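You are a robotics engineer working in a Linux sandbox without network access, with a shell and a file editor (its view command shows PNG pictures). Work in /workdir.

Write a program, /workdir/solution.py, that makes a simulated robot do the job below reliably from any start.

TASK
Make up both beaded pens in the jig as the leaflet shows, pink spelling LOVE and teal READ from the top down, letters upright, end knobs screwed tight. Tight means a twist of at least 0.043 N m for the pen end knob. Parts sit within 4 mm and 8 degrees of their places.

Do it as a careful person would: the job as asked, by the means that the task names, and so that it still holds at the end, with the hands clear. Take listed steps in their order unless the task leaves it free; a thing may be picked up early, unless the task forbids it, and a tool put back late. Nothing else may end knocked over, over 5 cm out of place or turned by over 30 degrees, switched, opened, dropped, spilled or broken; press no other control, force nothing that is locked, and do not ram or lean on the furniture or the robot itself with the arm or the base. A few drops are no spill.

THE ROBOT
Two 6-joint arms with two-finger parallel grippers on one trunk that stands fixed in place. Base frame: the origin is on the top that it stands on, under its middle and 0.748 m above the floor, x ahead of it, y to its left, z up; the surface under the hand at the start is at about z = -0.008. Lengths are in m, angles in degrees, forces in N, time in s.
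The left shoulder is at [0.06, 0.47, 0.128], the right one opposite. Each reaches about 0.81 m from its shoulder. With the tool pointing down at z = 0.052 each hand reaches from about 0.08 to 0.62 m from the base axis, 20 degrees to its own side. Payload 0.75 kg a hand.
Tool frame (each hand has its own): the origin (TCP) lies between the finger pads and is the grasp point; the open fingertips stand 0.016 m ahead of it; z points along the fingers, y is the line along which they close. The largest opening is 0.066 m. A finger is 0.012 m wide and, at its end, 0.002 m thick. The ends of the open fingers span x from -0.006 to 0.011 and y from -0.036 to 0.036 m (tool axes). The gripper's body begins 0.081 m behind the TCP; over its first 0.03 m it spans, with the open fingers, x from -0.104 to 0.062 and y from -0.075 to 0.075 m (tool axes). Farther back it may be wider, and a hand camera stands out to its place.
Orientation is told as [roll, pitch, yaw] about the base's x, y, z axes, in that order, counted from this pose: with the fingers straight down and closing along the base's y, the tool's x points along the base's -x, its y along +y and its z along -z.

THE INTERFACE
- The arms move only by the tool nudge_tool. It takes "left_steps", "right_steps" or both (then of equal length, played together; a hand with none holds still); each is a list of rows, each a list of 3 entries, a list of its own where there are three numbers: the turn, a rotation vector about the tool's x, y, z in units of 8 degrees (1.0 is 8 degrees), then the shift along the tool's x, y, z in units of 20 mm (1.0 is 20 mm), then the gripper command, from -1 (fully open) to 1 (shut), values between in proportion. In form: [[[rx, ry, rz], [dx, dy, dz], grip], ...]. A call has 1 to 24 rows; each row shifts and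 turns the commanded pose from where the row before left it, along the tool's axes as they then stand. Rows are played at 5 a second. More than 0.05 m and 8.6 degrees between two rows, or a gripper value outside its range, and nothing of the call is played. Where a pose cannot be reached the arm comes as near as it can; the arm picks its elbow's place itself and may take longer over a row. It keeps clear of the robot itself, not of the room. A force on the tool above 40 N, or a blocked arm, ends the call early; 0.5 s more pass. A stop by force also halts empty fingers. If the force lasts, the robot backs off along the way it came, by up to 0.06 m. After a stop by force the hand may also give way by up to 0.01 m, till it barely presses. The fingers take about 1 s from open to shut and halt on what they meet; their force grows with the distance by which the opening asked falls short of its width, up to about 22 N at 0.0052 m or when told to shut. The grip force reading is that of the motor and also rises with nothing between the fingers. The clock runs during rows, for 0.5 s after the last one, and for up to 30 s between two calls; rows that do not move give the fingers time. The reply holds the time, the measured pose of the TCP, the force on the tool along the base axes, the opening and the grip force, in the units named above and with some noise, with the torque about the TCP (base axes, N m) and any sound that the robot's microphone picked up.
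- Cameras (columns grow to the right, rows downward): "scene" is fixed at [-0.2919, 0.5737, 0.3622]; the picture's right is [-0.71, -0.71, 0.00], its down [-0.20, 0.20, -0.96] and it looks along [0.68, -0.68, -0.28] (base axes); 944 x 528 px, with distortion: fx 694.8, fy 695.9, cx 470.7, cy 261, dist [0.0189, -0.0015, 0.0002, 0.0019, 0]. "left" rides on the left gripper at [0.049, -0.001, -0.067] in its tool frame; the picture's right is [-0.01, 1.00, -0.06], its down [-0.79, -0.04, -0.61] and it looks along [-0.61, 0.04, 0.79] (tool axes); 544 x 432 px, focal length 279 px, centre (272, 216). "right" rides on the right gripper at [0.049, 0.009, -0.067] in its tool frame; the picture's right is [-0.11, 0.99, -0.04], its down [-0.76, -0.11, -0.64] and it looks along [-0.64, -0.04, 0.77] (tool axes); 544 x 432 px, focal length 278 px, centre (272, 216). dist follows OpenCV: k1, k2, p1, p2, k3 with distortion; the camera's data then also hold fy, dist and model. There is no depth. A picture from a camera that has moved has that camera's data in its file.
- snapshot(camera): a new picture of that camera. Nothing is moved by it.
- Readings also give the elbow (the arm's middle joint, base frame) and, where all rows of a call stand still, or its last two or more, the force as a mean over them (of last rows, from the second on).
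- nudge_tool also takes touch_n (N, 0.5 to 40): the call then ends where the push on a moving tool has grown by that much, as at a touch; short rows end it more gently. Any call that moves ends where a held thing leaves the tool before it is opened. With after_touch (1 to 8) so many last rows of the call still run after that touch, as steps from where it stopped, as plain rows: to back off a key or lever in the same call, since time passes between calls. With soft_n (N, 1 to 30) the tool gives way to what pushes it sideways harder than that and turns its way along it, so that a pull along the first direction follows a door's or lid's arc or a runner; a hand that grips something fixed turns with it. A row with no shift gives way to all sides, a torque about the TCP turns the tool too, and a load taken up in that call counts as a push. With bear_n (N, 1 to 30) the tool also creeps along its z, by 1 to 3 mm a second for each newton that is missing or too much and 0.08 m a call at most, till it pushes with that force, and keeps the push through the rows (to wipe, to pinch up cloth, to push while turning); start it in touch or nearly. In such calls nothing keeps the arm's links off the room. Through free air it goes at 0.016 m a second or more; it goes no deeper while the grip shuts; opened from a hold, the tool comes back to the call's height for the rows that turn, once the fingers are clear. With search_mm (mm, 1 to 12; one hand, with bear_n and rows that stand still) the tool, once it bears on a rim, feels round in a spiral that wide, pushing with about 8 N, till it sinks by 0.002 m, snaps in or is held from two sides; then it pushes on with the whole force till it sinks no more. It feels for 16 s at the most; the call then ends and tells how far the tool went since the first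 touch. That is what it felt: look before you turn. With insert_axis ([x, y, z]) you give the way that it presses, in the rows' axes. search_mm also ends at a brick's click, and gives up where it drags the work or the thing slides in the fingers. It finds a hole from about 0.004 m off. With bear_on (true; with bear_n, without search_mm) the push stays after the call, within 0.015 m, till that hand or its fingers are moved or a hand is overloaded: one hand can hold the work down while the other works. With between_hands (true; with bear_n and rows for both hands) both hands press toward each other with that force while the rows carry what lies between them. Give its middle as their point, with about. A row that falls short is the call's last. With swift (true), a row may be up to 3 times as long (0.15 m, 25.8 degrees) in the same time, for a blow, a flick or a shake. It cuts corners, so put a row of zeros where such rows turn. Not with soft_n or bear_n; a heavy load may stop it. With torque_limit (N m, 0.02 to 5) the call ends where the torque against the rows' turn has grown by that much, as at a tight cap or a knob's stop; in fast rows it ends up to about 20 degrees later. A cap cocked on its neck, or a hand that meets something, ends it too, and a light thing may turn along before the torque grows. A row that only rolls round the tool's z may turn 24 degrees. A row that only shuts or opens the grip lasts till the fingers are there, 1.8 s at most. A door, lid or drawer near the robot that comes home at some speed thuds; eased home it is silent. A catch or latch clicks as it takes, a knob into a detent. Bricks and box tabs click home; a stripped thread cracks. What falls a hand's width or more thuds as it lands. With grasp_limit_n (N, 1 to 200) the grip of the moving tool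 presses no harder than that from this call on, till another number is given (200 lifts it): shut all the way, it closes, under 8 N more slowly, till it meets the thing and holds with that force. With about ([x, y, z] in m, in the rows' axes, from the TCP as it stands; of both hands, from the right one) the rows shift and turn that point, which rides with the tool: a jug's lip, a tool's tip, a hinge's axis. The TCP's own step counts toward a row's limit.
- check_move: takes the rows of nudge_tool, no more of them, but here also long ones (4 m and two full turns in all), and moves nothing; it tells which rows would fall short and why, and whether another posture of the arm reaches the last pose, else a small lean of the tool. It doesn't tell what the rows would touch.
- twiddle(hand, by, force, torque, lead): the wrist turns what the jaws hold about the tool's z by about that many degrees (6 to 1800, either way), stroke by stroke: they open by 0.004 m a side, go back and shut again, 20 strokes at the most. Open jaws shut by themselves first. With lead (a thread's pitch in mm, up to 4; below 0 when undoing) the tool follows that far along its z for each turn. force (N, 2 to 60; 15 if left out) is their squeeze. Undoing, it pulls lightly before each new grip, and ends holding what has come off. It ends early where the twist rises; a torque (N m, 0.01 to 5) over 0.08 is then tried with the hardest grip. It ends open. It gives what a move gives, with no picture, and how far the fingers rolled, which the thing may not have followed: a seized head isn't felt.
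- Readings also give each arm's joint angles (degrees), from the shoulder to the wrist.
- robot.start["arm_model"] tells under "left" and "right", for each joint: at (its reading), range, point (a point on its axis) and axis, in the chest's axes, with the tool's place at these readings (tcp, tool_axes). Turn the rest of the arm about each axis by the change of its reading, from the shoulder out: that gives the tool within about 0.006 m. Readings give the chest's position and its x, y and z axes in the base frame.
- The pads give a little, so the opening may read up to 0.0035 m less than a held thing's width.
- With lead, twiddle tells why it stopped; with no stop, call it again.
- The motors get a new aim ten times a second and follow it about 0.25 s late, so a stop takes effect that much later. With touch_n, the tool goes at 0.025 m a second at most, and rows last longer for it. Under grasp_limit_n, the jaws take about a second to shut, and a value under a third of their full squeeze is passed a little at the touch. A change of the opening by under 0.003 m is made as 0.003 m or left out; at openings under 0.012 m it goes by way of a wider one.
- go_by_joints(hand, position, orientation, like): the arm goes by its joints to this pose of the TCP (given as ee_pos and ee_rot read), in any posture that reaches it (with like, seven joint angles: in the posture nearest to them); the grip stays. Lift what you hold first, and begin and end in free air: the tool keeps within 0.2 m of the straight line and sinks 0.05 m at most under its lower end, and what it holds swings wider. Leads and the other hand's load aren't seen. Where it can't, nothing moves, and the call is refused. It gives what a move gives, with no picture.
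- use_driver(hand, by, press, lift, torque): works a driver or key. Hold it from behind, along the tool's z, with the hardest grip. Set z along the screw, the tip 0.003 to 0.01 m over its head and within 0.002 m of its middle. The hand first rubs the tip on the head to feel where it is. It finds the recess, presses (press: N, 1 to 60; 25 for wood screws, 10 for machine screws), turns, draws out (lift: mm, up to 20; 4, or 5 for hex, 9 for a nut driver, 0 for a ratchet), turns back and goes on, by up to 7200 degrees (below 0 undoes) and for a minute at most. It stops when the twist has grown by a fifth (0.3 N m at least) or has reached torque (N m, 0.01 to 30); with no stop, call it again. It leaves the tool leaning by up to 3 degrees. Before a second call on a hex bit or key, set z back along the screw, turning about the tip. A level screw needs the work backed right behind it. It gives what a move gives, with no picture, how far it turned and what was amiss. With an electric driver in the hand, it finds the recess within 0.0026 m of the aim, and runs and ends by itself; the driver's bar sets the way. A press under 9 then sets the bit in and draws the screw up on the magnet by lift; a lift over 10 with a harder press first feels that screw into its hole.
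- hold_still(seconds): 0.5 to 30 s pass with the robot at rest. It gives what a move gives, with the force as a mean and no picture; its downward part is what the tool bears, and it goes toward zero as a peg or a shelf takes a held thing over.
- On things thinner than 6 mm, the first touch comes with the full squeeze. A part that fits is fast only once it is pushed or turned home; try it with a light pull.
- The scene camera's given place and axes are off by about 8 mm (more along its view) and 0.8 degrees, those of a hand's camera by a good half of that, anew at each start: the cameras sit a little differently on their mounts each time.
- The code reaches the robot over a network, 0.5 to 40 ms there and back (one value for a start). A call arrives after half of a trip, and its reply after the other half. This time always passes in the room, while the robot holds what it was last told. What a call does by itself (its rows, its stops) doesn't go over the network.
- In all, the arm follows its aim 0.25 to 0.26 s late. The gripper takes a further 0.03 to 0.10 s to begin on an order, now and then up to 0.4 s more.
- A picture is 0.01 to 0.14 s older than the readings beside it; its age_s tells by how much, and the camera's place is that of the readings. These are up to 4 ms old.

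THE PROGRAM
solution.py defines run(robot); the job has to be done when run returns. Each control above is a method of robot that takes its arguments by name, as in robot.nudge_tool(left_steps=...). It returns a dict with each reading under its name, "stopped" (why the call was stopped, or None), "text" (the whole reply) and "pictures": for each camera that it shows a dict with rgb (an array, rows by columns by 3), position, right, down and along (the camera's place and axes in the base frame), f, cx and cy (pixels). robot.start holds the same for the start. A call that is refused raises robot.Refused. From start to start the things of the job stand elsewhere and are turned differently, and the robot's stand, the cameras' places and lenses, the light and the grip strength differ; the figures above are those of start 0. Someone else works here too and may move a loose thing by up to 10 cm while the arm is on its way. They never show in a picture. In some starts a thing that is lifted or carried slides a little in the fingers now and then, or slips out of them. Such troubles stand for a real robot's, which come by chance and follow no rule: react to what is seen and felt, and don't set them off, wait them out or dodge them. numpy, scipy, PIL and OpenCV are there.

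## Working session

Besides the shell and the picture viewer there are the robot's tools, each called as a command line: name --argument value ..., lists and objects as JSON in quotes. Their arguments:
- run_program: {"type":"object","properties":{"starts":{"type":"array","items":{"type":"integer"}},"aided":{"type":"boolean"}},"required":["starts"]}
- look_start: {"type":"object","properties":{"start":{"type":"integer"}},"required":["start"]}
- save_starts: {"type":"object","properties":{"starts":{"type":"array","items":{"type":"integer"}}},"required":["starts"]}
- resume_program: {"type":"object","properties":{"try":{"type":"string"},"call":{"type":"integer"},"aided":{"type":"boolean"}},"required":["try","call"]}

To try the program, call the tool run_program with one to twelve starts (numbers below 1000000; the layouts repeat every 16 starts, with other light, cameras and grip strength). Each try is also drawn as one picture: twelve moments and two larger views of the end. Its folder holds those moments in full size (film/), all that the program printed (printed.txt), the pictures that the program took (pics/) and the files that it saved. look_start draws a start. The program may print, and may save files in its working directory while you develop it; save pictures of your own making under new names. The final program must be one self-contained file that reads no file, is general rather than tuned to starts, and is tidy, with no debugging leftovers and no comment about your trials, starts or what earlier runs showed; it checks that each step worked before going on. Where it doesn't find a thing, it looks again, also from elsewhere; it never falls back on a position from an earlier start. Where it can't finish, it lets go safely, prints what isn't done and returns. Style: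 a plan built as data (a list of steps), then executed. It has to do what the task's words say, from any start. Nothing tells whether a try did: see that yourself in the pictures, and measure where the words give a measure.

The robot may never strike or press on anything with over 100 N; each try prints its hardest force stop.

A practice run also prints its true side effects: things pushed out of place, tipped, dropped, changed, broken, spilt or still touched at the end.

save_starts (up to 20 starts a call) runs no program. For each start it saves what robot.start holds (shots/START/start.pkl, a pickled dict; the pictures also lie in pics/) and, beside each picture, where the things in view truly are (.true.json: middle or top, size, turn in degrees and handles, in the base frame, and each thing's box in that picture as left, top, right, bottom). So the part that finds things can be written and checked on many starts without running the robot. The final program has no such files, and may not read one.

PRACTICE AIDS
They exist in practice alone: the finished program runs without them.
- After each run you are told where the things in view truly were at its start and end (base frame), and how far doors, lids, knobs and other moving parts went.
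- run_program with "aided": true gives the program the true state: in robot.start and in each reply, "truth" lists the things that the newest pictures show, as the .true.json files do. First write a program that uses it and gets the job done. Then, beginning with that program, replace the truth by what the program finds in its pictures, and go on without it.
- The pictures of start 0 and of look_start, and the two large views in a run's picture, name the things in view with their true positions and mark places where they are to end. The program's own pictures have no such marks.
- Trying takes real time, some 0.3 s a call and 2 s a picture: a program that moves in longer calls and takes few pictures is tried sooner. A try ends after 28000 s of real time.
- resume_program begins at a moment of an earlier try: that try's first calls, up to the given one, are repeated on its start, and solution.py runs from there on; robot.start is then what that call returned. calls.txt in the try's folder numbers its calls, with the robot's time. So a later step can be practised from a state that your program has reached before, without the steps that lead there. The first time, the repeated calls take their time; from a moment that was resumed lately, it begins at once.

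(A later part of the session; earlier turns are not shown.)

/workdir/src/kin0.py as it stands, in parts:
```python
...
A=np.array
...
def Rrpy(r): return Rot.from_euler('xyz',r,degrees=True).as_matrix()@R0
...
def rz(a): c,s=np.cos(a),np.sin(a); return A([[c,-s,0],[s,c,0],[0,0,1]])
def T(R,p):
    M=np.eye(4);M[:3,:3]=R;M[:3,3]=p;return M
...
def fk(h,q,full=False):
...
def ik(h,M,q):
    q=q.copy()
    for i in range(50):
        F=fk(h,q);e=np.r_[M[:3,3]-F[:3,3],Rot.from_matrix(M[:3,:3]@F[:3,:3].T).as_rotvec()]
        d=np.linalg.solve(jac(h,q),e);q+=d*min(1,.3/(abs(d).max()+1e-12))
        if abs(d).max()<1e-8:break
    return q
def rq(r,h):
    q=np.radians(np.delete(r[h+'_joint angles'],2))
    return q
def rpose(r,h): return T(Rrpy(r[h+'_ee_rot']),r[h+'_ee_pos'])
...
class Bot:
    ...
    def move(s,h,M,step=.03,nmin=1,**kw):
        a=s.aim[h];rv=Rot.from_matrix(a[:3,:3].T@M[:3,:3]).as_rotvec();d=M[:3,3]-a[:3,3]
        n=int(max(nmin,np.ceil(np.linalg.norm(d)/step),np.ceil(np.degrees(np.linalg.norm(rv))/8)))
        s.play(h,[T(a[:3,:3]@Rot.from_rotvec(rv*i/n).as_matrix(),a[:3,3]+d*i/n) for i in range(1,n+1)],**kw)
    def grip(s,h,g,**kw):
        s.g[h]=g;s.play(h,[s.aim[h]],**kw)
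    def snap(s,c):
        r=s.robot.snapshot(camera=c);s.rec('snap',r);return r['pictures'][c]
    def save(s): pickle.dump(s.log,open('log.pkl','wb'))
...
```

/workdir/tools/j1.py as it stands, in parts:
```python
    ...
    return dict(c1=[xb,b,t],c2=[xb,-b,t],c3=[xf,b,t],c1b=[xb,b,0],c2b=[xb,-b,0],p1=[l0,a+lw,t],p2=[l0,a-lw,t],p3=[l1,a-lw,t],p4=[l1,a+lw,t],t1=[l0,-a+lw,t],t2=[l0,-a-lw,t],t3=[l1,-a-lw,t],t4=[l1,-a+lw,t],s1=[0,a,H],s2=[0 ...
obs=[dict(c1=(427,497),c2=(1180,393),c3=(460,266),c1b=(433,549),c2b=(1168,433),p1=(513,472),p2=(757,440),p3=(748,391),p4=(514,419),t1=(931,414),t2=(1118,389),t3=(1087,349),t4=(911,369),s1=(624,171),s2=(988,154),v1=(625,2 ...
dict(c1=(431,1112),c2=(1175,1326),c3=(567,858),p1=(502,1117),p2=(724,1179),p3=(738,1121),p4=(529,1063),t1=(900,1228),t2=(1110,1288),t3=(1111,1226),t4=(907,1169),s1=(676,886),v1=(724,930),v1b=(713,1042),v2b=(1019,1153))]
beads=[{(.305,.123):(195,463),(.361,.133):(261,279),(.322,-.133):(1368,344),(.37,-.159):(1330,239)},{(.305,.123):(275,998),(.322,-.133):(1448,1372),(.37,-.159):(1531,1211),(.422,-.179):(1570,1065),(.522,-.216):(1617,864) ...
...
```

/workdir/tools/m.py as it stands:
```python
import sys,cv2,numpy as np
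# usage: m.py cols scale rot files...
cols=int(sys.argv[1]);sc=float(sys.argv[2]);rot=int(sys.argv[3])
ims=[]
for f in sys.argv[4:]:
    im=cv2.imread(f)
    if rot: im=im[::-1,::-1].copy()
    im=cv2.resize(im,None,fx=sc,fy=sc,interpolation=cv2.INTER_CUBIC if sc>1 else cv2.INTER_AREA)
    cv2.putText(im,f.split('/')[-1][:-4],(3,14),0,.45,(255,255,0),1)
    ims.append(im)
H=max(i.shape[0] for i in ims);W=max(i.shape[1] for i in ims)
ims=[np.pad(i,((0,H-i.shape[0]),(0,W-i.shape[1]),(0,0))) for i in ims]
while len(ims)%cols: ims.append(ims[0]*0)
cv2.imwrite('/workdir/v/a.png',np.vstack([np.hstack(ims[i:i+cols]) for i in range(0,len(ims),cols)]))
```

```bash
cd /workdir; sed -i "s/,v1=(625,205),v1b=(628,370),v2b=(977,329)//; s/,v1=(724,930),v1b=(713,1042),v2b=(1019,1153)//" tools/j1.py; python3 tools/j1.py
cat > src/vis0.py <<'E'
import cv2
def se3(x): return T(Rot.from_rotvec(x[3:6]).as_matrix(),x[:3])
def tf(M,P): return P@M[:3,:3].T+M[:3,3]
inv=np.linalg.inv
class View:
    def __init__(s,p):
        s.rgb=p['rgb'];s.f=p['f'];s.c=A([p['cx']-.5,p['cy']-.5])
        s.C=T(Rot.from_matrix(np.c_[p['right'],p['down'],p['along']]).as_matrix(),p['position'])
        s.lab=cv2.cvtColor(s.rgb.astype(np.float32)/255,cv2.COLOR_RGB2Lab)
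        sm=cv2.GaussianBlur(s.rgb.astype(np.float32),(0,0),.6)
        s.gx=cv2.Scharr(sm,-1,1,0)/32;s.gy=cv2.Scharr(sm,-1,0,1)/32
        dark=((s.lab[...,0]<28)&(np.hypot(s.lab[...,1],s.lab[...,2])<10)).astype(np.uint8)
        dark=cv2.morphologyEx(dark,cv2.MORPH_OPEN,np.ones((5,5),np.uint8))
        n,l=cv2.connectedComponents(dark);ids=np.unique(l[-1]);m=np.isin(l,ids[ids>0])
        s.free=1-cv2.dilate(m.astype(np.uint8),np.ones((9,9),np.uint8)).astype(np.float32)
    def px(s,P): return P[...,:2]/P[...,2:]*s.f+s.c
def samp(im,uv): 
    uv=uv.astype(np.float32);return cv2.remap(im,uv[...,0],uv[...,1],cv2.INTER_CUBIC if im.ndim==3 else cv2.INTER_LINEAR)
def strength(v,uv,n):
    g=samp(v.gx,uv)*n[:,None,:1]+samp(v.gy,uv)*n[:,None,1:]
    return np.linalg.norm(g,axis=-1)*(samp(v.free,uv)>.99)
def match(v,uv,n,reach):
    o=np.arange(-reach,reach+.01,.5);S=strength(v,uv[:,None]+n[:,None]*o[:,None],n)
    a,b,c=S[:,:-2],S[:,1:-1],S[:,2:]
    pk=(b>a)&(b>=c)&(a>0)&(c>0);d=o[1:-1]+.25*(a-c)/np.minimum(a-2*b+c,-1e-6)
    sc=pk*np.sqrt(b)*np.exp(-.5*(d/(.7*reach))**2);k=sc.argmax(1);i=np.arange(len(uv))
    return np.where(pk[i,k],d[i,k],0),b[i,k]*pk[i,k]
E
cat > tools/j2.py <<'E'
exec(open('src/kin0.py').read());exec(open('src/vis0.py').read())
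import sys
names='a xb xf b t l0 l1 lw ro H rc ri cd la'.split()
g0=A([41,-39.6,30.4,78.8,12.7,-36.2,-22.9,23,13.5,54.3,9.5,7.3,2.5,41])
def segs(g):
    a,xb,xf,b,t,l0,l1,lw,ro,H,rc,ri,cd,la=g;S=[];Z=[0,0,1]
    def loop(P,z,f,tag):
        for i in range(len(P)):
            p,q=A(P[i],float),A(P[(i+1)%len(P)],float);n=A([q[1]-p[1],p[0]-q[0],0]);n/=np.linalg.norm(n)
            S.append(([*p,z],[*q,z],*f(n),tag))
    R=[(xb,-b),(xf,-b),(xf,b),(xb,b)]
    loop(R,t,lambda n:(Z,n),'sil');loop(R,0,lambda n:(n,n),'foot')
    for s in(1,-1):
        y=s*la
        loop([(l0,y-lw),(l1,y-lw),(l1,y+lw),(l0,y+lw)],t,lambda n:(Z,Z),'lab')
        y=s*a
        hx=lambda r:[(r*np.cos(k*np.pi/3),y+r*np.sin(k*np.pi/3)) for k in range(6)]
        loop(hx(ro),H,lambda n:(Z,Z),'top');loop(hx(rc),H,lambda n:(Z,Z),'top');loop(hx(ri),H-cd,lambda n:(-n,-n),'top');loop(hx(ro),t,lambda n:(n,n),'base')
        for k,p in enumerate(hx(ro)):
            nn=[[np.cos((k+d)*np.pi/3),np.sin((k+d)*np.pi/3),0] for d in(-.5,.5)]
            S.append(([*p,t],[*p,H],*nn,'side'))
    return S
S0=segs(g0);idx=[];fr=[]
for i,s in enumerate(S0):
    n=max(3,int(np.linalg.norm(A(s[0])-s[1])/3));idx+=[i]*n;fr+=list((np.arange(n)+1)/(n+1))
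idx=A(idx);fr=A(fr)[:,None];N1=A([s[2] for s in S0],float)[idx];N2=A([s[3] for s in S0],float)[idx];tag=A([s[4] for s in S0])[idx]
def pts(g):
    S=segs(g);a=A([s[0] for s in S])[idx];b=A([s[1] for s in S])[idx];return (a+(b-a)*fr)/1000,(b-a)/np.linalg.norm(b-a,axis=1)[:,None]
def visible(g,P,c):
    V=c-P;V/=np.linalg.norm(V,axis=1)[:,None];f1=(V*N1).sum(1);f2=(V*N2).sum(1)
    ok=np.where(tag=='sil',f2<0,np.maximum(f1,f2)>.2)
    for y in(g[0],-g[0]):
        for z in np.linspace(g[4],g[9],8):
            Q=P+V*((z/1000-P[:,2])/V[:,2])[:,None]
            ok&=~(np.isin(tag,['sil','foot','lab'])&(np.hypot(Q[:,0],Q[:,1]-y/1000)<.016))
    return ok
def geom(v,M,P,D):
    uv=v.px(tf(M,P));t=v.px(tf(M,P+D*1e-4))-uv;t/=np.linalg.norm(t,axis=1)[:,None];return uv,t[:,::-1]*[1,-1]
def fit(v,M,g,coarse):
    P,D=pts(g)
    ok=visible(g,P,inv(M)[:3,3]);P,D=P[ok],D[ok]
    if coarse:
        uv,n=geom(v,M,P,D);sh=np.mgrid[-36:37:2,-36:37:2].reshape(2,-1).T
        sc=np.minimum(strength(v,uv[:,None]+sh,n),15).sum(0).reshape(37,37);sc=cv2.GaussianBlur(sc,(0,0),1);d=sh[sc.argmax()]
        M=se3([0,0,0,-d[1]/v.f,d[0]/v.f,0])@M
    for reach in((8,8,6,5,4,4,3,3,2,2,2) if coarse else (2,2)):
        uv,n=geom(v,M,P,D);d,s=match(v,uv,n,reach);w=np.clip((s-3)/10,0,1);tg=uv+n*d[:,None]
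        for it in range(3):
            f=lambda x:((v.px(tf(M@se3(x),P))-tg)*n).sum(1)
            r=f(np.zeros(6));J=A([(f(e*1e-6)-r)/1e-6 for e in np.eye(6)]).T;W=w/(1+(r/(.2*reach))**2)
            M=M@se3(-np.linalg.solve(J.T@(J*W[:,None])+np.eye(6),J.T@(W*r)))
    return M,ok,tg,n,W,r,J
if __name__=='__main__':
    L=pickle.load(open('runs/006_start3/log.pkl','rb'))
    E=[d for d in L if d['kind']=='snap'];Vs=[View(list(d['pictures'].values())[0]) for d in E]
    Jg=T(rz(.093),[.3424,.009,-.006]);g=g0.copy()
    Ms=[fit(v,inv(v.C)@Jg,g,True)[0] for v in Vs]
    use=[i for i in range(len(E)) if i%46<22]
    for it in range(12):
        Hh=np.eye(len(g))*1e-2;Hh[0,0]=1e8;bb=np.zeros(len(g));P0=pts(g)[0];dP=[pts(g+e*.01)[0] for e in np.eye(len(g))];q=[]
        for i in use:
            v=Vs[i];Ms[i],ok,tg,n,W,r,J=fit(v,Ms[i],g,it in(2,5));M=Ms[i];q.append(W.sum()/len(W))
            u=v.px(tf(M,P0[ok]));G=A([((v.px(tf(M,p[ok]))-u)*n).sum(1)/.01 for p in dP]).T
            G=G-J@np.linalg.solve(J.T@(J*W[:,None]),J.T@(G*W[:,None]));Hh+=G.T@(G*W[:,None]);bb+=G.T@(W*r)
        g-=1.5*np.linalg.solve(Hh,bb)
    print({k:round(float(x),2) for k,x in zip(names,g)},np.round(q,2))
    out=[fit(v,inv(v.C)@Jg,g,True) for v in Vs];Ms=[o[0] for o in out]
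    pickle.dump((g,Ms,[o[4].mean() for o in out]),open('v/j2.pkl','wb'))
    ims=[]
    for i in(0,50):
        v=Vs[i];im=cv2.resize(v.rgb[...,::-1],None,fx=3,fy=3,interpolation=cv2.INTER_CUBIC);M,ok,tg,n,W,r,J=out[i]
        for u,w in zip(v.px(tf(M,pts(g)[0][ok])),W): cv2.circle(im,tuple(np.int32(np.round(u*3+1))),1,(0,255,0) if w>.4 else(0,0,255),-1)
        ims.append(im[::-1,::-1][480:1100,300:1400])
    cv2.imwrite('v/a.png',np.vstack(ims))
E
time python3 tools/j2.py
```

```text
{'a': np.float64(42.0), 'xb': np.float64(-40.6), 'xf': np.float64(32.5), 'b': np.float64(79.3), 't': np.float64(12.9), 'l0': np.float64(-37.1), 'l1': np.float64(-23.6), 'lw': np.float64(23.1), 'ro': np.float64(-3011.6), 'H': np.float64(54.9)} [0.34353828 0.00798424 0.1022749 ] 0.4432177857648444
[[ -2.08344799  -0.35603638  -1.47851049]
 [-17.72909744  -2.65438359   4.78709097]
 [ -2.15083475  -0.54766404  -0.40377224]
 [-10.38701222  -5.11814908  11.47062353]]
{'a': 41.0, 'xb': -40.45, 'xf': 32.25, 'b': 77.44, 't': 13.18, 'l0': -36.91, 'l1': -23.32, 'lw': 22.32, 'ro': 13.49, 'H': 54.03, 'rc': 9.16, 'ri': 6.83, 'cd': 2.11, 'la': 40.96} [0.66 0.59 0.53 0.71 0.7  0.59 0.6  0.66 0.62 0.7  0.65 0.62 0.66 0.69 0.7  0.59 0.72 0.71 0.66 0.6  0.64 0.67 0.71 0.66 0.66 0.7  0.78 0.67 0.66 0.68 0.73 0.68 0.71 0.75 0.71 0.61 0.73 0.76 0.73
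 0.61 0.59 0.6  0.73 0.74]
real	0m17.211s
user	0m18.095s
sys	0m2.313s
```

View /workdir/v/a.png

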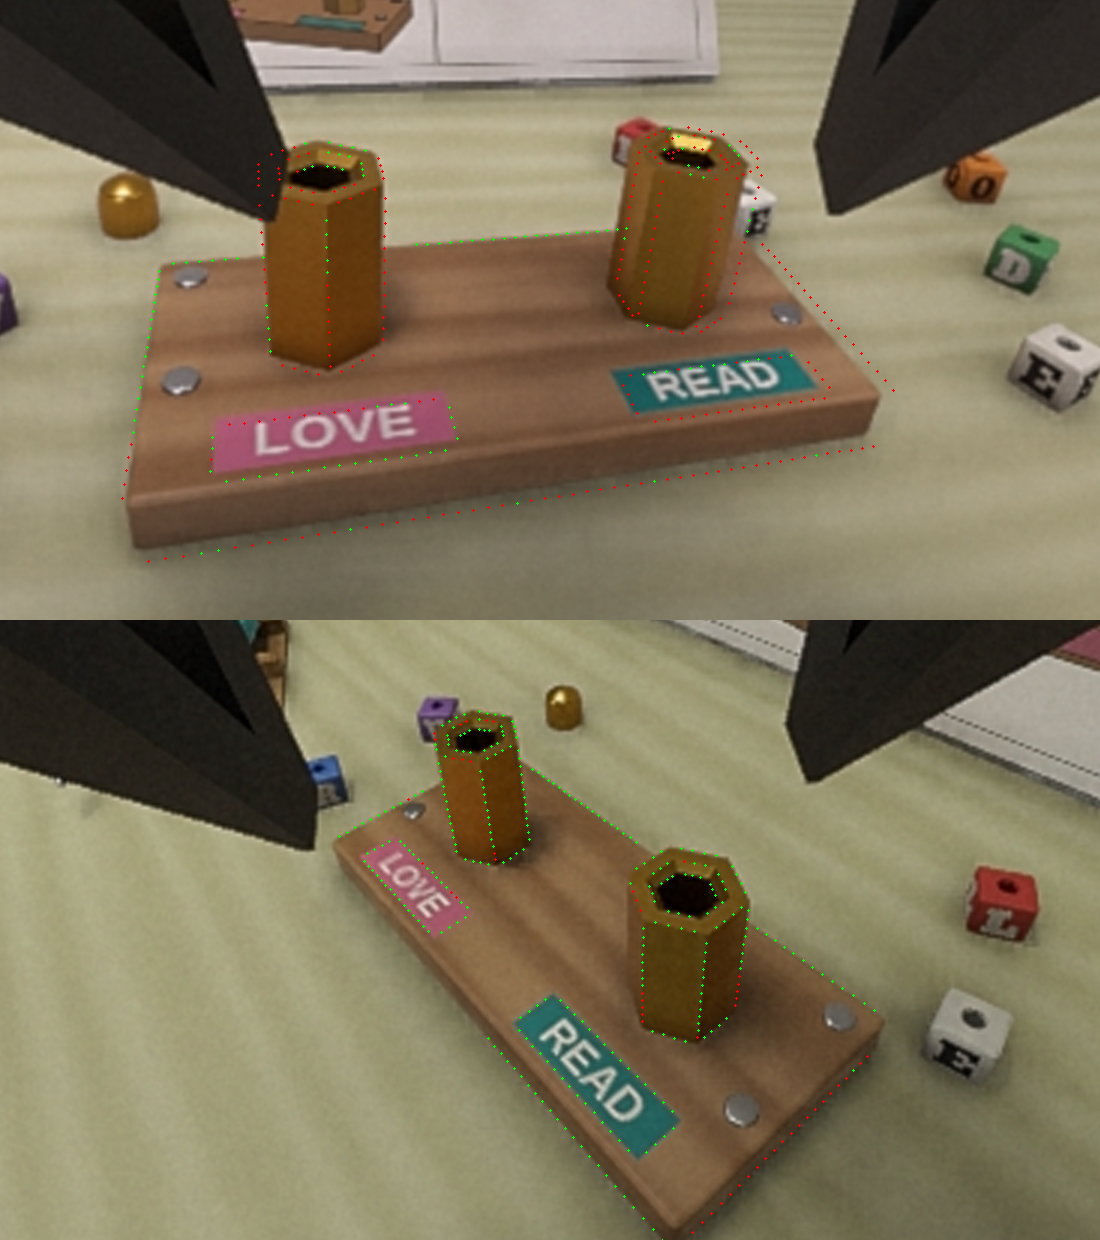

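```bash
cd /workdir; cat > tools/j3.py <<'E'
exec(open('src/kin0.py').read());exec(open('src/vis0.py').read())
from scipy.optimize import least_squares
L=pickle.load(open('runs/006_start3/log.pkl','rb'))
g,Ms,Q=pickle.load(open('v/j2.pkl','rb'))
E=[d for d in L if d['kind']=='snap']
def log(M): return np.r_[M[:3,3],Rot.from_matrix(M[:3,:3]).as_rotvec()]
def cam(d): p=list(d['pictures'].values())[0];return T(Rot.from_matrix(np.c_[p['right'],p['down'],p['along']]).as_matrix(),p['position'])
D=[];X={}
for h in('left','right'):
    X[h]=se3(np.mean([log(inv(rpose(d,h))@cam(d)) for d in E if h in d['pictures']],0))
for i,(d,M,qq) in enumerate(zip(E,Ms,Q)):
    h=list(d['pictures'])[0]
    if qq<.55: continue
    q=ik(h,cam(d)@inv(X[h]),rq(d,h));F,ax,pt=fk(h,q,True)
    ms=[(.8,(pt[1]+pt[2])/2,2),(.7,(pt[2]+pt[3])/2,3),(.8,pt[3]+F[:3,2]*.09-F[:3,0]*.01,6)]
    tau=sum(m*9.81*np.r_[np.cross(ax[:k],c-pt[:k])[:,2],np.zeros(6-k)] for m,c,k in ms)
    D.append(dict(i=i,h=h,q=q,M=M,tau=-tau,lag=ik(h,d['aim'][h],q)-q,F=F))
def sc(M,s): return T(M[:3,:3],M[:3,3]*s)
def run(mode):
    def res(x,raw=False):
        J=T(rz(x[2]),[x[0],x[1],-.006]);r=[]
        for d in D:
            y=x[4:28] if d['h']=='left' else x[28:]
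            F=fk(d['h'],d['q']+y[:6]+y[12:18]*d['tau']*(mode>0)+y[18:24]*np.tanh(d['tau']/.05)*(mode>1))
            Xc=X[d['h']]@se3(y[6:12])
            e=log(inv(J)@F@Xc@sc(d['M'],x[3]))
            r.append(e*[1e3,1e3,1e3,57.3*3,57.3*3,57.3*3])
        if raw:return A(r)/[1,1,1,3,3,3]
        pr=np.r_[[.05]*6,[.003]*3,[.006]*3,[.1]*6,[.05]*6]
        return np.r_[np.ravel(r),x[4:]/np.r_[pr,pr]*.5,(x[:3]-[.3435,.008,.1023])/[.001,.001,.005]]
    s=least_squares(res,np.r_[.3435,.008,.1,1.02,np.zeros(48)],loss='soft_l1')
    r=res(s.x,True);print('mode',mode,s.x[:4],'rms',np.round(r.std(0),2),np.round(np.median(abs(r),0)*1.48,2))
    for y in(s.x[4:28],s.x[28:]): print(np.round(np.degrees(y[:6]),2),np.round(y[6:9]*1000,1),np.round(np.degrees(y[9:12]),2),np.round(np.degrees(y[12:18]),2),np.round(np.degrees(y[18:]),2))
    return s,r
for m in(0,1,2): s,r=run(m)
J=T(rz(s.x[2]),[*s.x[:2],-.006])
for d,e in list(zip(D,r))[:30]:
    Ft=J@inv(sc(d['M'],s.x[3]))@inv(X[d['h']]@se3(s.x[10:16]))
    print(d['i'],np.round(np.degrees(d['q'])).astype(int),np.round(np.degrees(ik(d['h'],Ft,d['q'])-d['q']),1),np.round((Ft-d['F'])[:3,3]*1000,1),np.round(np.degrees(log(Ft@inv(d['F']))[3:]),1),np.round(e,1))
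E
python3 tools/j3.py
```

```text
mode 0 [0.34665295 0.00637522 0.10161606 1.02226891] rms [0.2  0.23 0.37 0.11 0.12 0.09] [0.18 0.14 0.23 0.05 0.07 0.05]
[ 0.38 -0.16  0.03  0.09 -2.01 -0.18] [ -0.7  -2.7 -11.1] [-0.15 -0.2  -0.13] [-0. -0. -0.  0. -0.  0.] [-0. -0.  0. -0. -0. -0.]
[ 1.12  0.31 -0.14 -3.08 -1.    2.4 ] [ 0.2 -2.7 -0.6] [-0.55  0.33  0.18] [0. 0. 0. 0. 0. 0.] [0. 0. 0. 0. 0. 0.]
mode 1 [0.345672   0.0072383  0.1020896  1.02390167] rms [0.23 0.2  0.36 0.11 0.12 0.09] [0.21 0.14 0.22 0.05 0.08 0.04]
[ 0.46 -0.8   0.11  0.05 -1.94 -0.08] [ -0.8  -3.3 -10.5] [-0.18 -0.2  -0.13] [ 0.    0.05  0.05  0.43  0.16 -0.78] [-0. -0.  0. -0.  0. -0.]
[ 1.23  0.39 -0.52 -3.03 -1.05  2.48] [ 0.4 -2.2 -1.6] [-0.53  0.28  0.16] [ 0.    0.    0.1  -0.33 -0.2  -3.94] [0. 0. 0. 0. 0. 0.]
mode 2 [0.34542319 0.0073224  0.10192565 1.02344848] rms [0.24 0.19 0.36 0.11 0.12 0.08] [0.2  0.13 0.2  0.05 0.08 0.04]
[ 0.47 -0.43  0.13  0.06 -1.96 -0.07] [ -0.8  -3.3 -10.4] [-0.17 -0.19 -0.12] [ 0.    0.05  0.03  0.28  0.33 -0.02] [-0.   -0.43  0.13  0.03 -0.07 -0.09]
[ 1.25  0.2  -0.25 -3.04 -1.03  2.52] [ 0.5 -2.2 -1.5] [-0.54  0.29  0.16] [ 0.    0.    0.1   0.05 -0.19 -0.2 ] [-0.    0.2  -0.25 -0.08 -0.02 -0.27]
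1 [ 64  53  32  -8 106  43] [ 0.5 -0.  -0.4  0.1 -1.4  0. ] [-1.4 -7.7  1.5] [-1.7 -0.7 -0.7] [-0.1  0.1 -0.5 -0.1 -0.  -0.1]
3 [ 74  38  52 -18  92  92] [ 0.5  0.1 -0.7  0.2 -1.2 -0.1] [-2.7 -8.   2.6] [-1.7 -0.3 -0.9] [-0.   0.1 -0.5 -0.2 -0.1 -0.2]
4 [ 50  34  53  11  96 -31] [ 0.5 -0.8  0.9 -0.1 -2.3  0. ] [-0.3 -6.   2.1] [-1.6 -1.4 -0. ] [-0.1 -0.7 -0.   0.   0.1 -0.2]
5 [ 56  42  31  10 111  48] [ 0.1 -0.9  1.4  0.6 -2.6 -0.3] [ 0.3 -5.7  1.4] [-2.1 -0.6 -0.1] [ 0.3 -0.2  0.8  0.3 -0.5 -0.1]
6 [65 40 49 -4 95 61] [ 0.4 -0.4  0.2  0.3 -1.8 -0.1] [-1.3 -7.   2.5] [-2.  -0.6 -0.6] [-0.2 -0.  -0.4  0.  -0.2 -0. ]
7 [62 22 82 -6 68 -4] [ 0.5 -0.5  0.3  0.1 -1.9 -0. ] [-1.7 -6.9  3.5] [-1.9 -0.9 -0.7] [ 0.  -0.  -0.1 -0.   0.  -0. ]
8 [62 24 76 -1 72 45] [ 0.3 -0.6  0.6  0.3 -2.3 -0.4] [-1.1 -6.3  3.1] [-2.1 -0.9 -0.7] [-0.3  0.2  0.3  0.2 -0.1  0.1]
9 [ 77  16  87 -24  70  47] [ 0.7 -0.5  0.3 -0.1 -1.8  0.2] [-5.1 -7.1  2.9] [-1.9 -0.3 -1.3] [ 0.6 -0.  -0.4 -0.1  0.2  0. ]
10 [ 64  32  66 -10  82  -9] [ 0.4 -0.6  0.7  0.2 -2.4 -0.1] [-2.  -7.2  1.9] [-2.2 -0.7 -0.9] [ 0.3  0.3  0.5  0.2 -0.1  0.1]
12 [ 71  24  85 -23  63  51] [ 0.7 -0.5  0.3 -0.2 -2.   0.2] [-4.2 -8.   3.1] [-1.9 -0.5 -1.3] [ 0.1  0.6 -0.4 -0.   0.3  0.1]
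13 [ 64  -2 113  -6  43  29] [ 0.7 -0.6  0.3 -0.2 -1.7  0.2] [-2.6 -5.8  5.4] [-1.8 -1.  -0.8] [ 0.3 -0.1 -0.  -0.1  0.1  0.1]
14 [ 71  -2 102 -15  62  28] [ 0.6 -0.6  0.2  0.1 -1.7 -0. ] [-3.5 -5.9  4.4] [-1.9 -0.5 -1. ] [ 0.5 -0.3 -0.  -0.1  0.   0. ]
15 [52 16 76 11 81 10] [ 0.1 -0.5  0.4  0.4 -2.  -0.5] [ 1.  -5.1  2.5] [-1.8 -1.  -0.2] [ 0.2 -0.3  0.8  0.1 -0.4  0. ]
16 [ 72  31  63 -17  87  42] [ 0.5 -0.4  0.2  0.1 -1.8  0. ] [-3.1 -7.3  2.6] [-1.9 -0.5 -1.1] [ 0.1 -0.1 -0.6 -0.   0.1 -0. ]
17 [69 31 57 -9 90 75] [ 0.4 -0.2 -0.3  0.3 -1.5 -0.1] [-1.9 -7.3  3.3] [-1.9 -0.4 -0.7] [-0.  -0.2 -0.5 -0.1 -0.2 -0.1]
18 [ 67  33  49  -7 100  30] [ 0.2 -0.6  0.5  0.5 -2.1 -0.3] [-1.  -6.2  2.5] [-2.1 -0.5 -0.8] [ 0.1 -0.1 -0.1  0.1 -0.3  0. ]
19 [ 64  41  33  -9 111 -10] [ 0.1 -1.1  1.7  0.6 -2.8 -0.1] [-0.1 -5.7  0.9] [-2.2 -0.5 -0.8] [-0.1 -0.2  1.   0.3 -0.3 -0.1]
20 [ 67  40  38 -14 108 -21] [ 0.2 -0.9  1.4  0.4 -2.7 -0. ] [-0.5 -6.1  0.7] [-2.1 -0.6 -1. ] [-0.6  0.1  1.   0.3 -0.2 -0. ]
21 [ 69  38  45 -15 104  -2] [ 0.4 -0.8  0.9  0.3 -2.4 -0. ] [-1.5 -6.6  1.4] [-2.1 -0.5 -1. ] [-0.1  0.2  0.2  0.2 -0.1 -0. ]
22 [61  9 94 -1 59  4] [ 0.6 -0.6  0.5 -0.1 -2.1  0. ] [-1.8 -5.8  4.5] [-1.9 -1.1 -0.6] [ 0.   0.1 -0.1  0.   0.1  0. ]
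23 [61  9 94 -1 59  4] [ 0.5 -0.6  0.4 -0.  -2.  -0. ] [-1.7 -5.9  4.6] [-1.9 -1.1 -0.6] [ 0.   0.1 -0.1  0.   0.1  0. ]
24 [61  9 94 -1 59  4] [ 0.5 -0.6  0.5  0.1 -2.1 -0.1] [-1.4 -5.7  4.4] [-1.9 -1.  -0.6] [-0.3  0.   0.2  0.1  0.1  0. ]
25 [61  9 93 -1 59  4] [ 0.5 -0.6  0.4  0.  -2.  -0.1] [-1.4 -5.8  4.5] [-1.9 -1.  -0.6] [-0.3 -0.   0.   0.   0.  -0. ]
26 [61  9 93 -1 60  5] [ 0.5 -0.6  0.4  0.  -2.   0. ] [-1.7 -5.8  4.5] [-1.9 -1.  -0.5] [ 0.  -0.1  0.1 -0.   0.  -0. ]
27 [62  9 93  0 60  5] [ 0.5 -0.5  0.3  0.  -1.9  0. ] [-1.7 -6.   4.8] [-1.9 -1.  -0.5] [ 0.1  0.1 -0.1 -0.   0.  -0. ]
28 [62  9 93  0 60  5] [ 0.5 -0.6  0.4  0.  -2.  -0.1] [-1.4 -5.7  4.5] [-1.9 -1.  -0.6] [-0.3 -0.1  0.  -0.   0.1  0. ]
29 [62  9 92  0 60  5] [ 0.4 -0.6  0.4  0.1 -2.  -0.1] [-1.3 -5.5  4.7] [-1.9 -1.  -0.5] [-0.3 -0.2 -0.1  0.  -0.  -0. ]
30 [62  9 92  0 60  5] [ 0.5 -0.6  0.3 -0.  -1.9  0. ] [-1.8 -5.9  4.6] [-1.9 -1.  -0.5] [ 0.2 -0.1 -0.1 -0.   0.  -0. ]
31 [62  9 92  1 60  6] [ 0.4 -0.5  0.2  0.1 -1.8 -0.1] [-1.4 -5.8  5. ] [-1.9 -0.9 -0.5] [ 0.1  0.  -0.4 -0.  -0.   0. ]
32 [63 10 92  0 61  6] [ 0.5 -0.6  0.4  0.1 -2.  -0.1] [-1.7 -5.7  4.6] [-2.  -0.9 -0.5] [ 0.1  0.1 -0.1  0.  -0.   0. ]
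```

```bash
cd /workdir; cat > src/t1.py <<'E'
def run(robot):
    b=Bot(robot)
    b.move('right',T(rz(1.3)@Rrpy([0,-50,0]),[.28,-.02,.17]))
    b.move('left',T(rz(-.9)@Rrpy([0,0,0]),[.28,.17,.13]))
    b.move('right',T(rz(np.pi/2)@Rrpy([0,-65,0]),[.28,.06,.21]))
    for yaw in (0,-90):
        b.move('left',T(Rrpy([0,0,yaw]),[.28,.17,.13]))
        for g in (-1,.55):
            b.grip('left',g);b.snap('right');b.snap('left')
    b.move('right',T(rz(np.pi/2)@Rrpy([0,-65,0]),[.28,.13,.15]))
    for yaw in (-90,0):
        b.move('left',T(Rrpy([0,0,yaw]),[.28,.17,.13]))
        for g in (1,.55):
            b.grip('left',g);b.snap('right');b.snap('left');print(b.r['left_gripper_width'],b.r['left_gripper_force'])
    b.save()
E
cat src/kin0.py src/t1.py > solution.py
```

```text
(no output)
```

run_program --starts '[3]'

```text
start 3: the program ran to its end; ended at 25 s after 32 calls; force stops 0; side effects: none; picture: runs/007_start3/film.png
truly, at the start (base frame, m): pink pen barrel middle [0.251, 0.244, 0.012], turned 82.0 degrees; white letter bead middle [0.322, -0.133, 0.001], turned -158.0 degrees; purple letter bead middle [0.361, 0.133, 0.001], turned -132.0 degrees; orange letter bead middle [0.422, -0.179, 0.001], turned 169.0 degrees; red letter bead middle [0.446, -0.059, 0.001], turned 126.0 degrees; teal pen barrel middle [0.296, 0.222, 0.012], turned 67.0 degrees; green letter bead middle [0.37, -0.159, 0.001], turned 126.0 degrees; yellow letter bead middle [0.522, -0.216, 0.001], turned 26.0 degrees; white letter bead middle [0.4, -0.079, 0.001], turned 18.0 degrees; blue letter bead middle [0.305, 0.123, 0.001], turned -104.0 degrees; pen end knob middle [0.407, 0.107, 0.002], turned -91.0 degrees; pen end knob middle [0.068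, 0.193, 0.002], turned -32.0 degrees; pen rest middle [0.284, 0.253, 0.001], turned -110.0 degrees; leaflet middle [0.594, 0.099, 0.126], turned -84.0 degrees; flower type block middle [0.256, 0.438, 0.005], turned -100.0 degrees; letter b type block middle [0.312, 0.47, 0.005], turned -101.0 degrees
truly, at the end (base frame, m): pink pen barrel middle [0.251, 0.244, 0.012], turned 82.0 degrees; white letter bead middle [0.322, -0.133, 0.001], turned -158.0 degrees; orange letter bead middle [0.422, -0.179, 0.001], turned 169.0 degrees; red letter bead middle [0.446, -0.059, 0.001], turned 126.0 degrees; teal pen barrel middle [0.296, 0.222, 0.012], turned 67.0 degrees; green letter bead middle [0.37, -0.159, 0.001], turned 126.0 degrees; yellow letter bead middle [0.522, -0.216, 0.001], turned 26.0 degrees; white letter bead middle [0.4, -0.079, 0.001], turned 18.0 degrees; blue letter bead middle [0.305, 0.123, 0.001], turned -104.0 degrees; pen end knob middle [0.407, 0.107, 0.002], turned -91.0 degrees; pen end knob middle [0.068, 0.193, 0.002], turned -32.0 degrees; pen rest middle [0.284, 0.253, 0.001], turned -110.0 degrees; flower type block middle [0.256, 0.438, 0.005], turned -100.0 degrees; leaflet middle [0.594, 0.099, 0.126], turned -84.0 degrees; letter i type block middle [0.187, 0.446, 0.006], turned -94.0 degrees; letter b type block middle [0.312, 0.47, 0.005], turned -101.0 degrees
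0.0 23.2
0.0149 0.0
0.0 26.0
0.0149 0.0
```

```bash
cd /workdir; R=$(ls -d runs/* | tail -1); python3 tools/m.py 3 1.15 1 $(ls $R/pics/*right.png | tail -8) $(ls $R/pics/*left.png | tail -1); cat $R/printed.txt
```

```text
0.0 23.2
0.0149 0.0
0.0 26.0
0.0149 0.0
```

View /workdir/v/a.png

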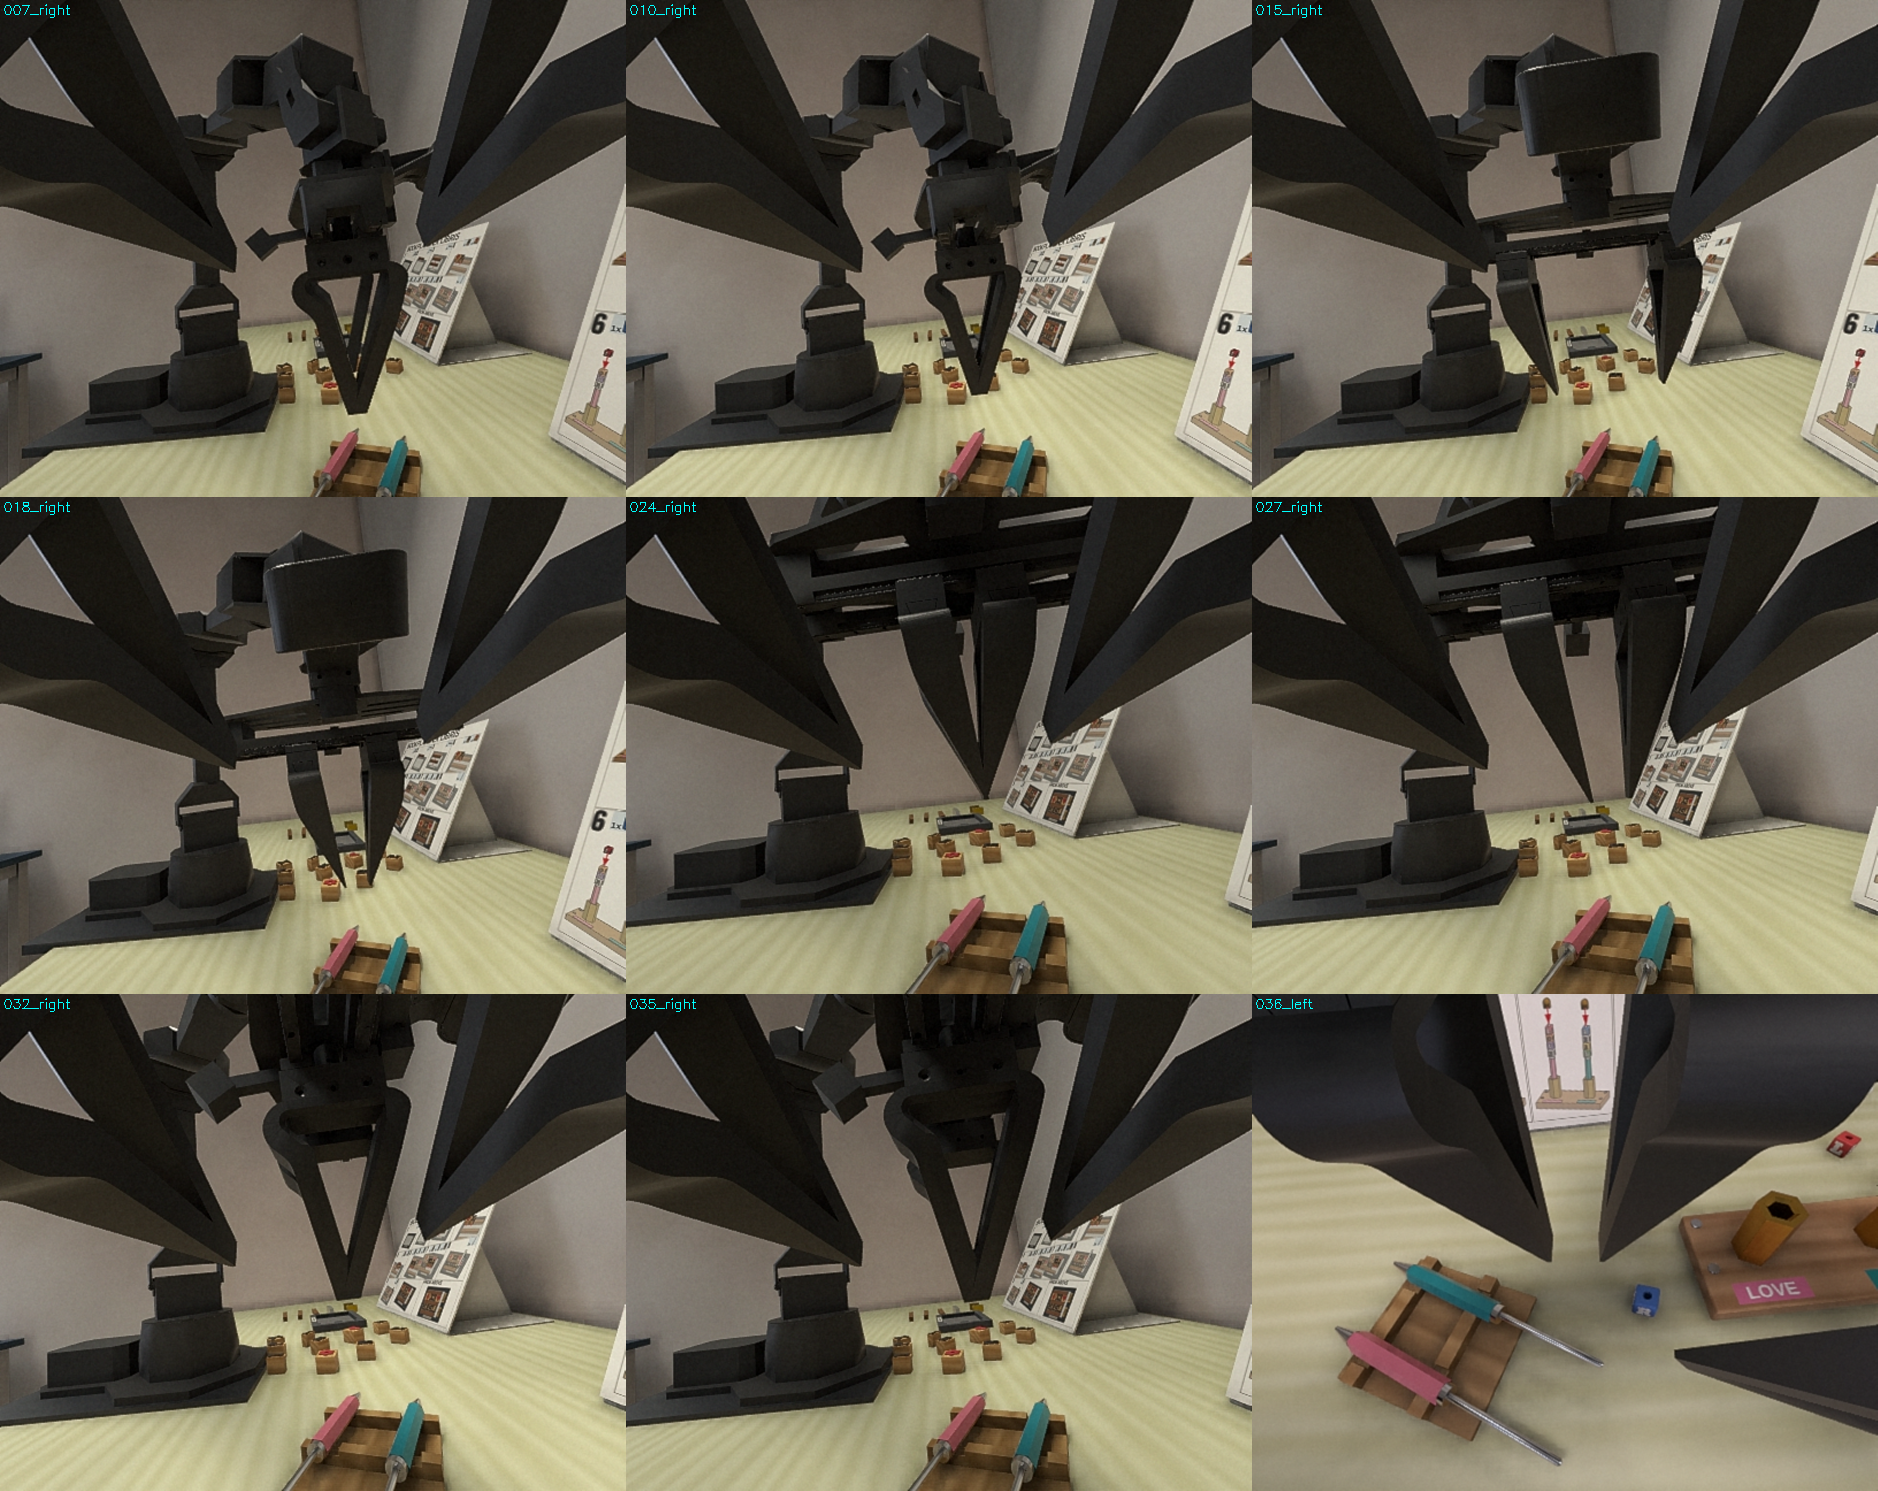

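```bash
cd /workdir; cat > src/t1.py <<'E'
def run(robot):
    b=Bot(robot)
    park=lambda s:T(Rrpy([0,0,0]),[.28,s*.45,.25])
    b.move('left',park(1));b.move('right',park(-1))
    for h,s in(('left',1),('right',-1)):
        for i,(x,y,p) in enumerate([(.22,.34,0),(.1,.2,0),(.2,.08,0),(.33,.08,-10),(.35,.34,-10)]):
            b.move(h,T(Rrpy([0,p,0]),[x,s*y,.21]));b.snap(h)
            if i==1:
                for g in(-.4,.1,.55,-1):
                    b.grip(h,g);b.snap(h)
        b.move(h,park(s))
    b.snap('scene')
    b.save()
E
cat src/kin0.py src/t1.py > solution.py
```

```text
(no output)
```

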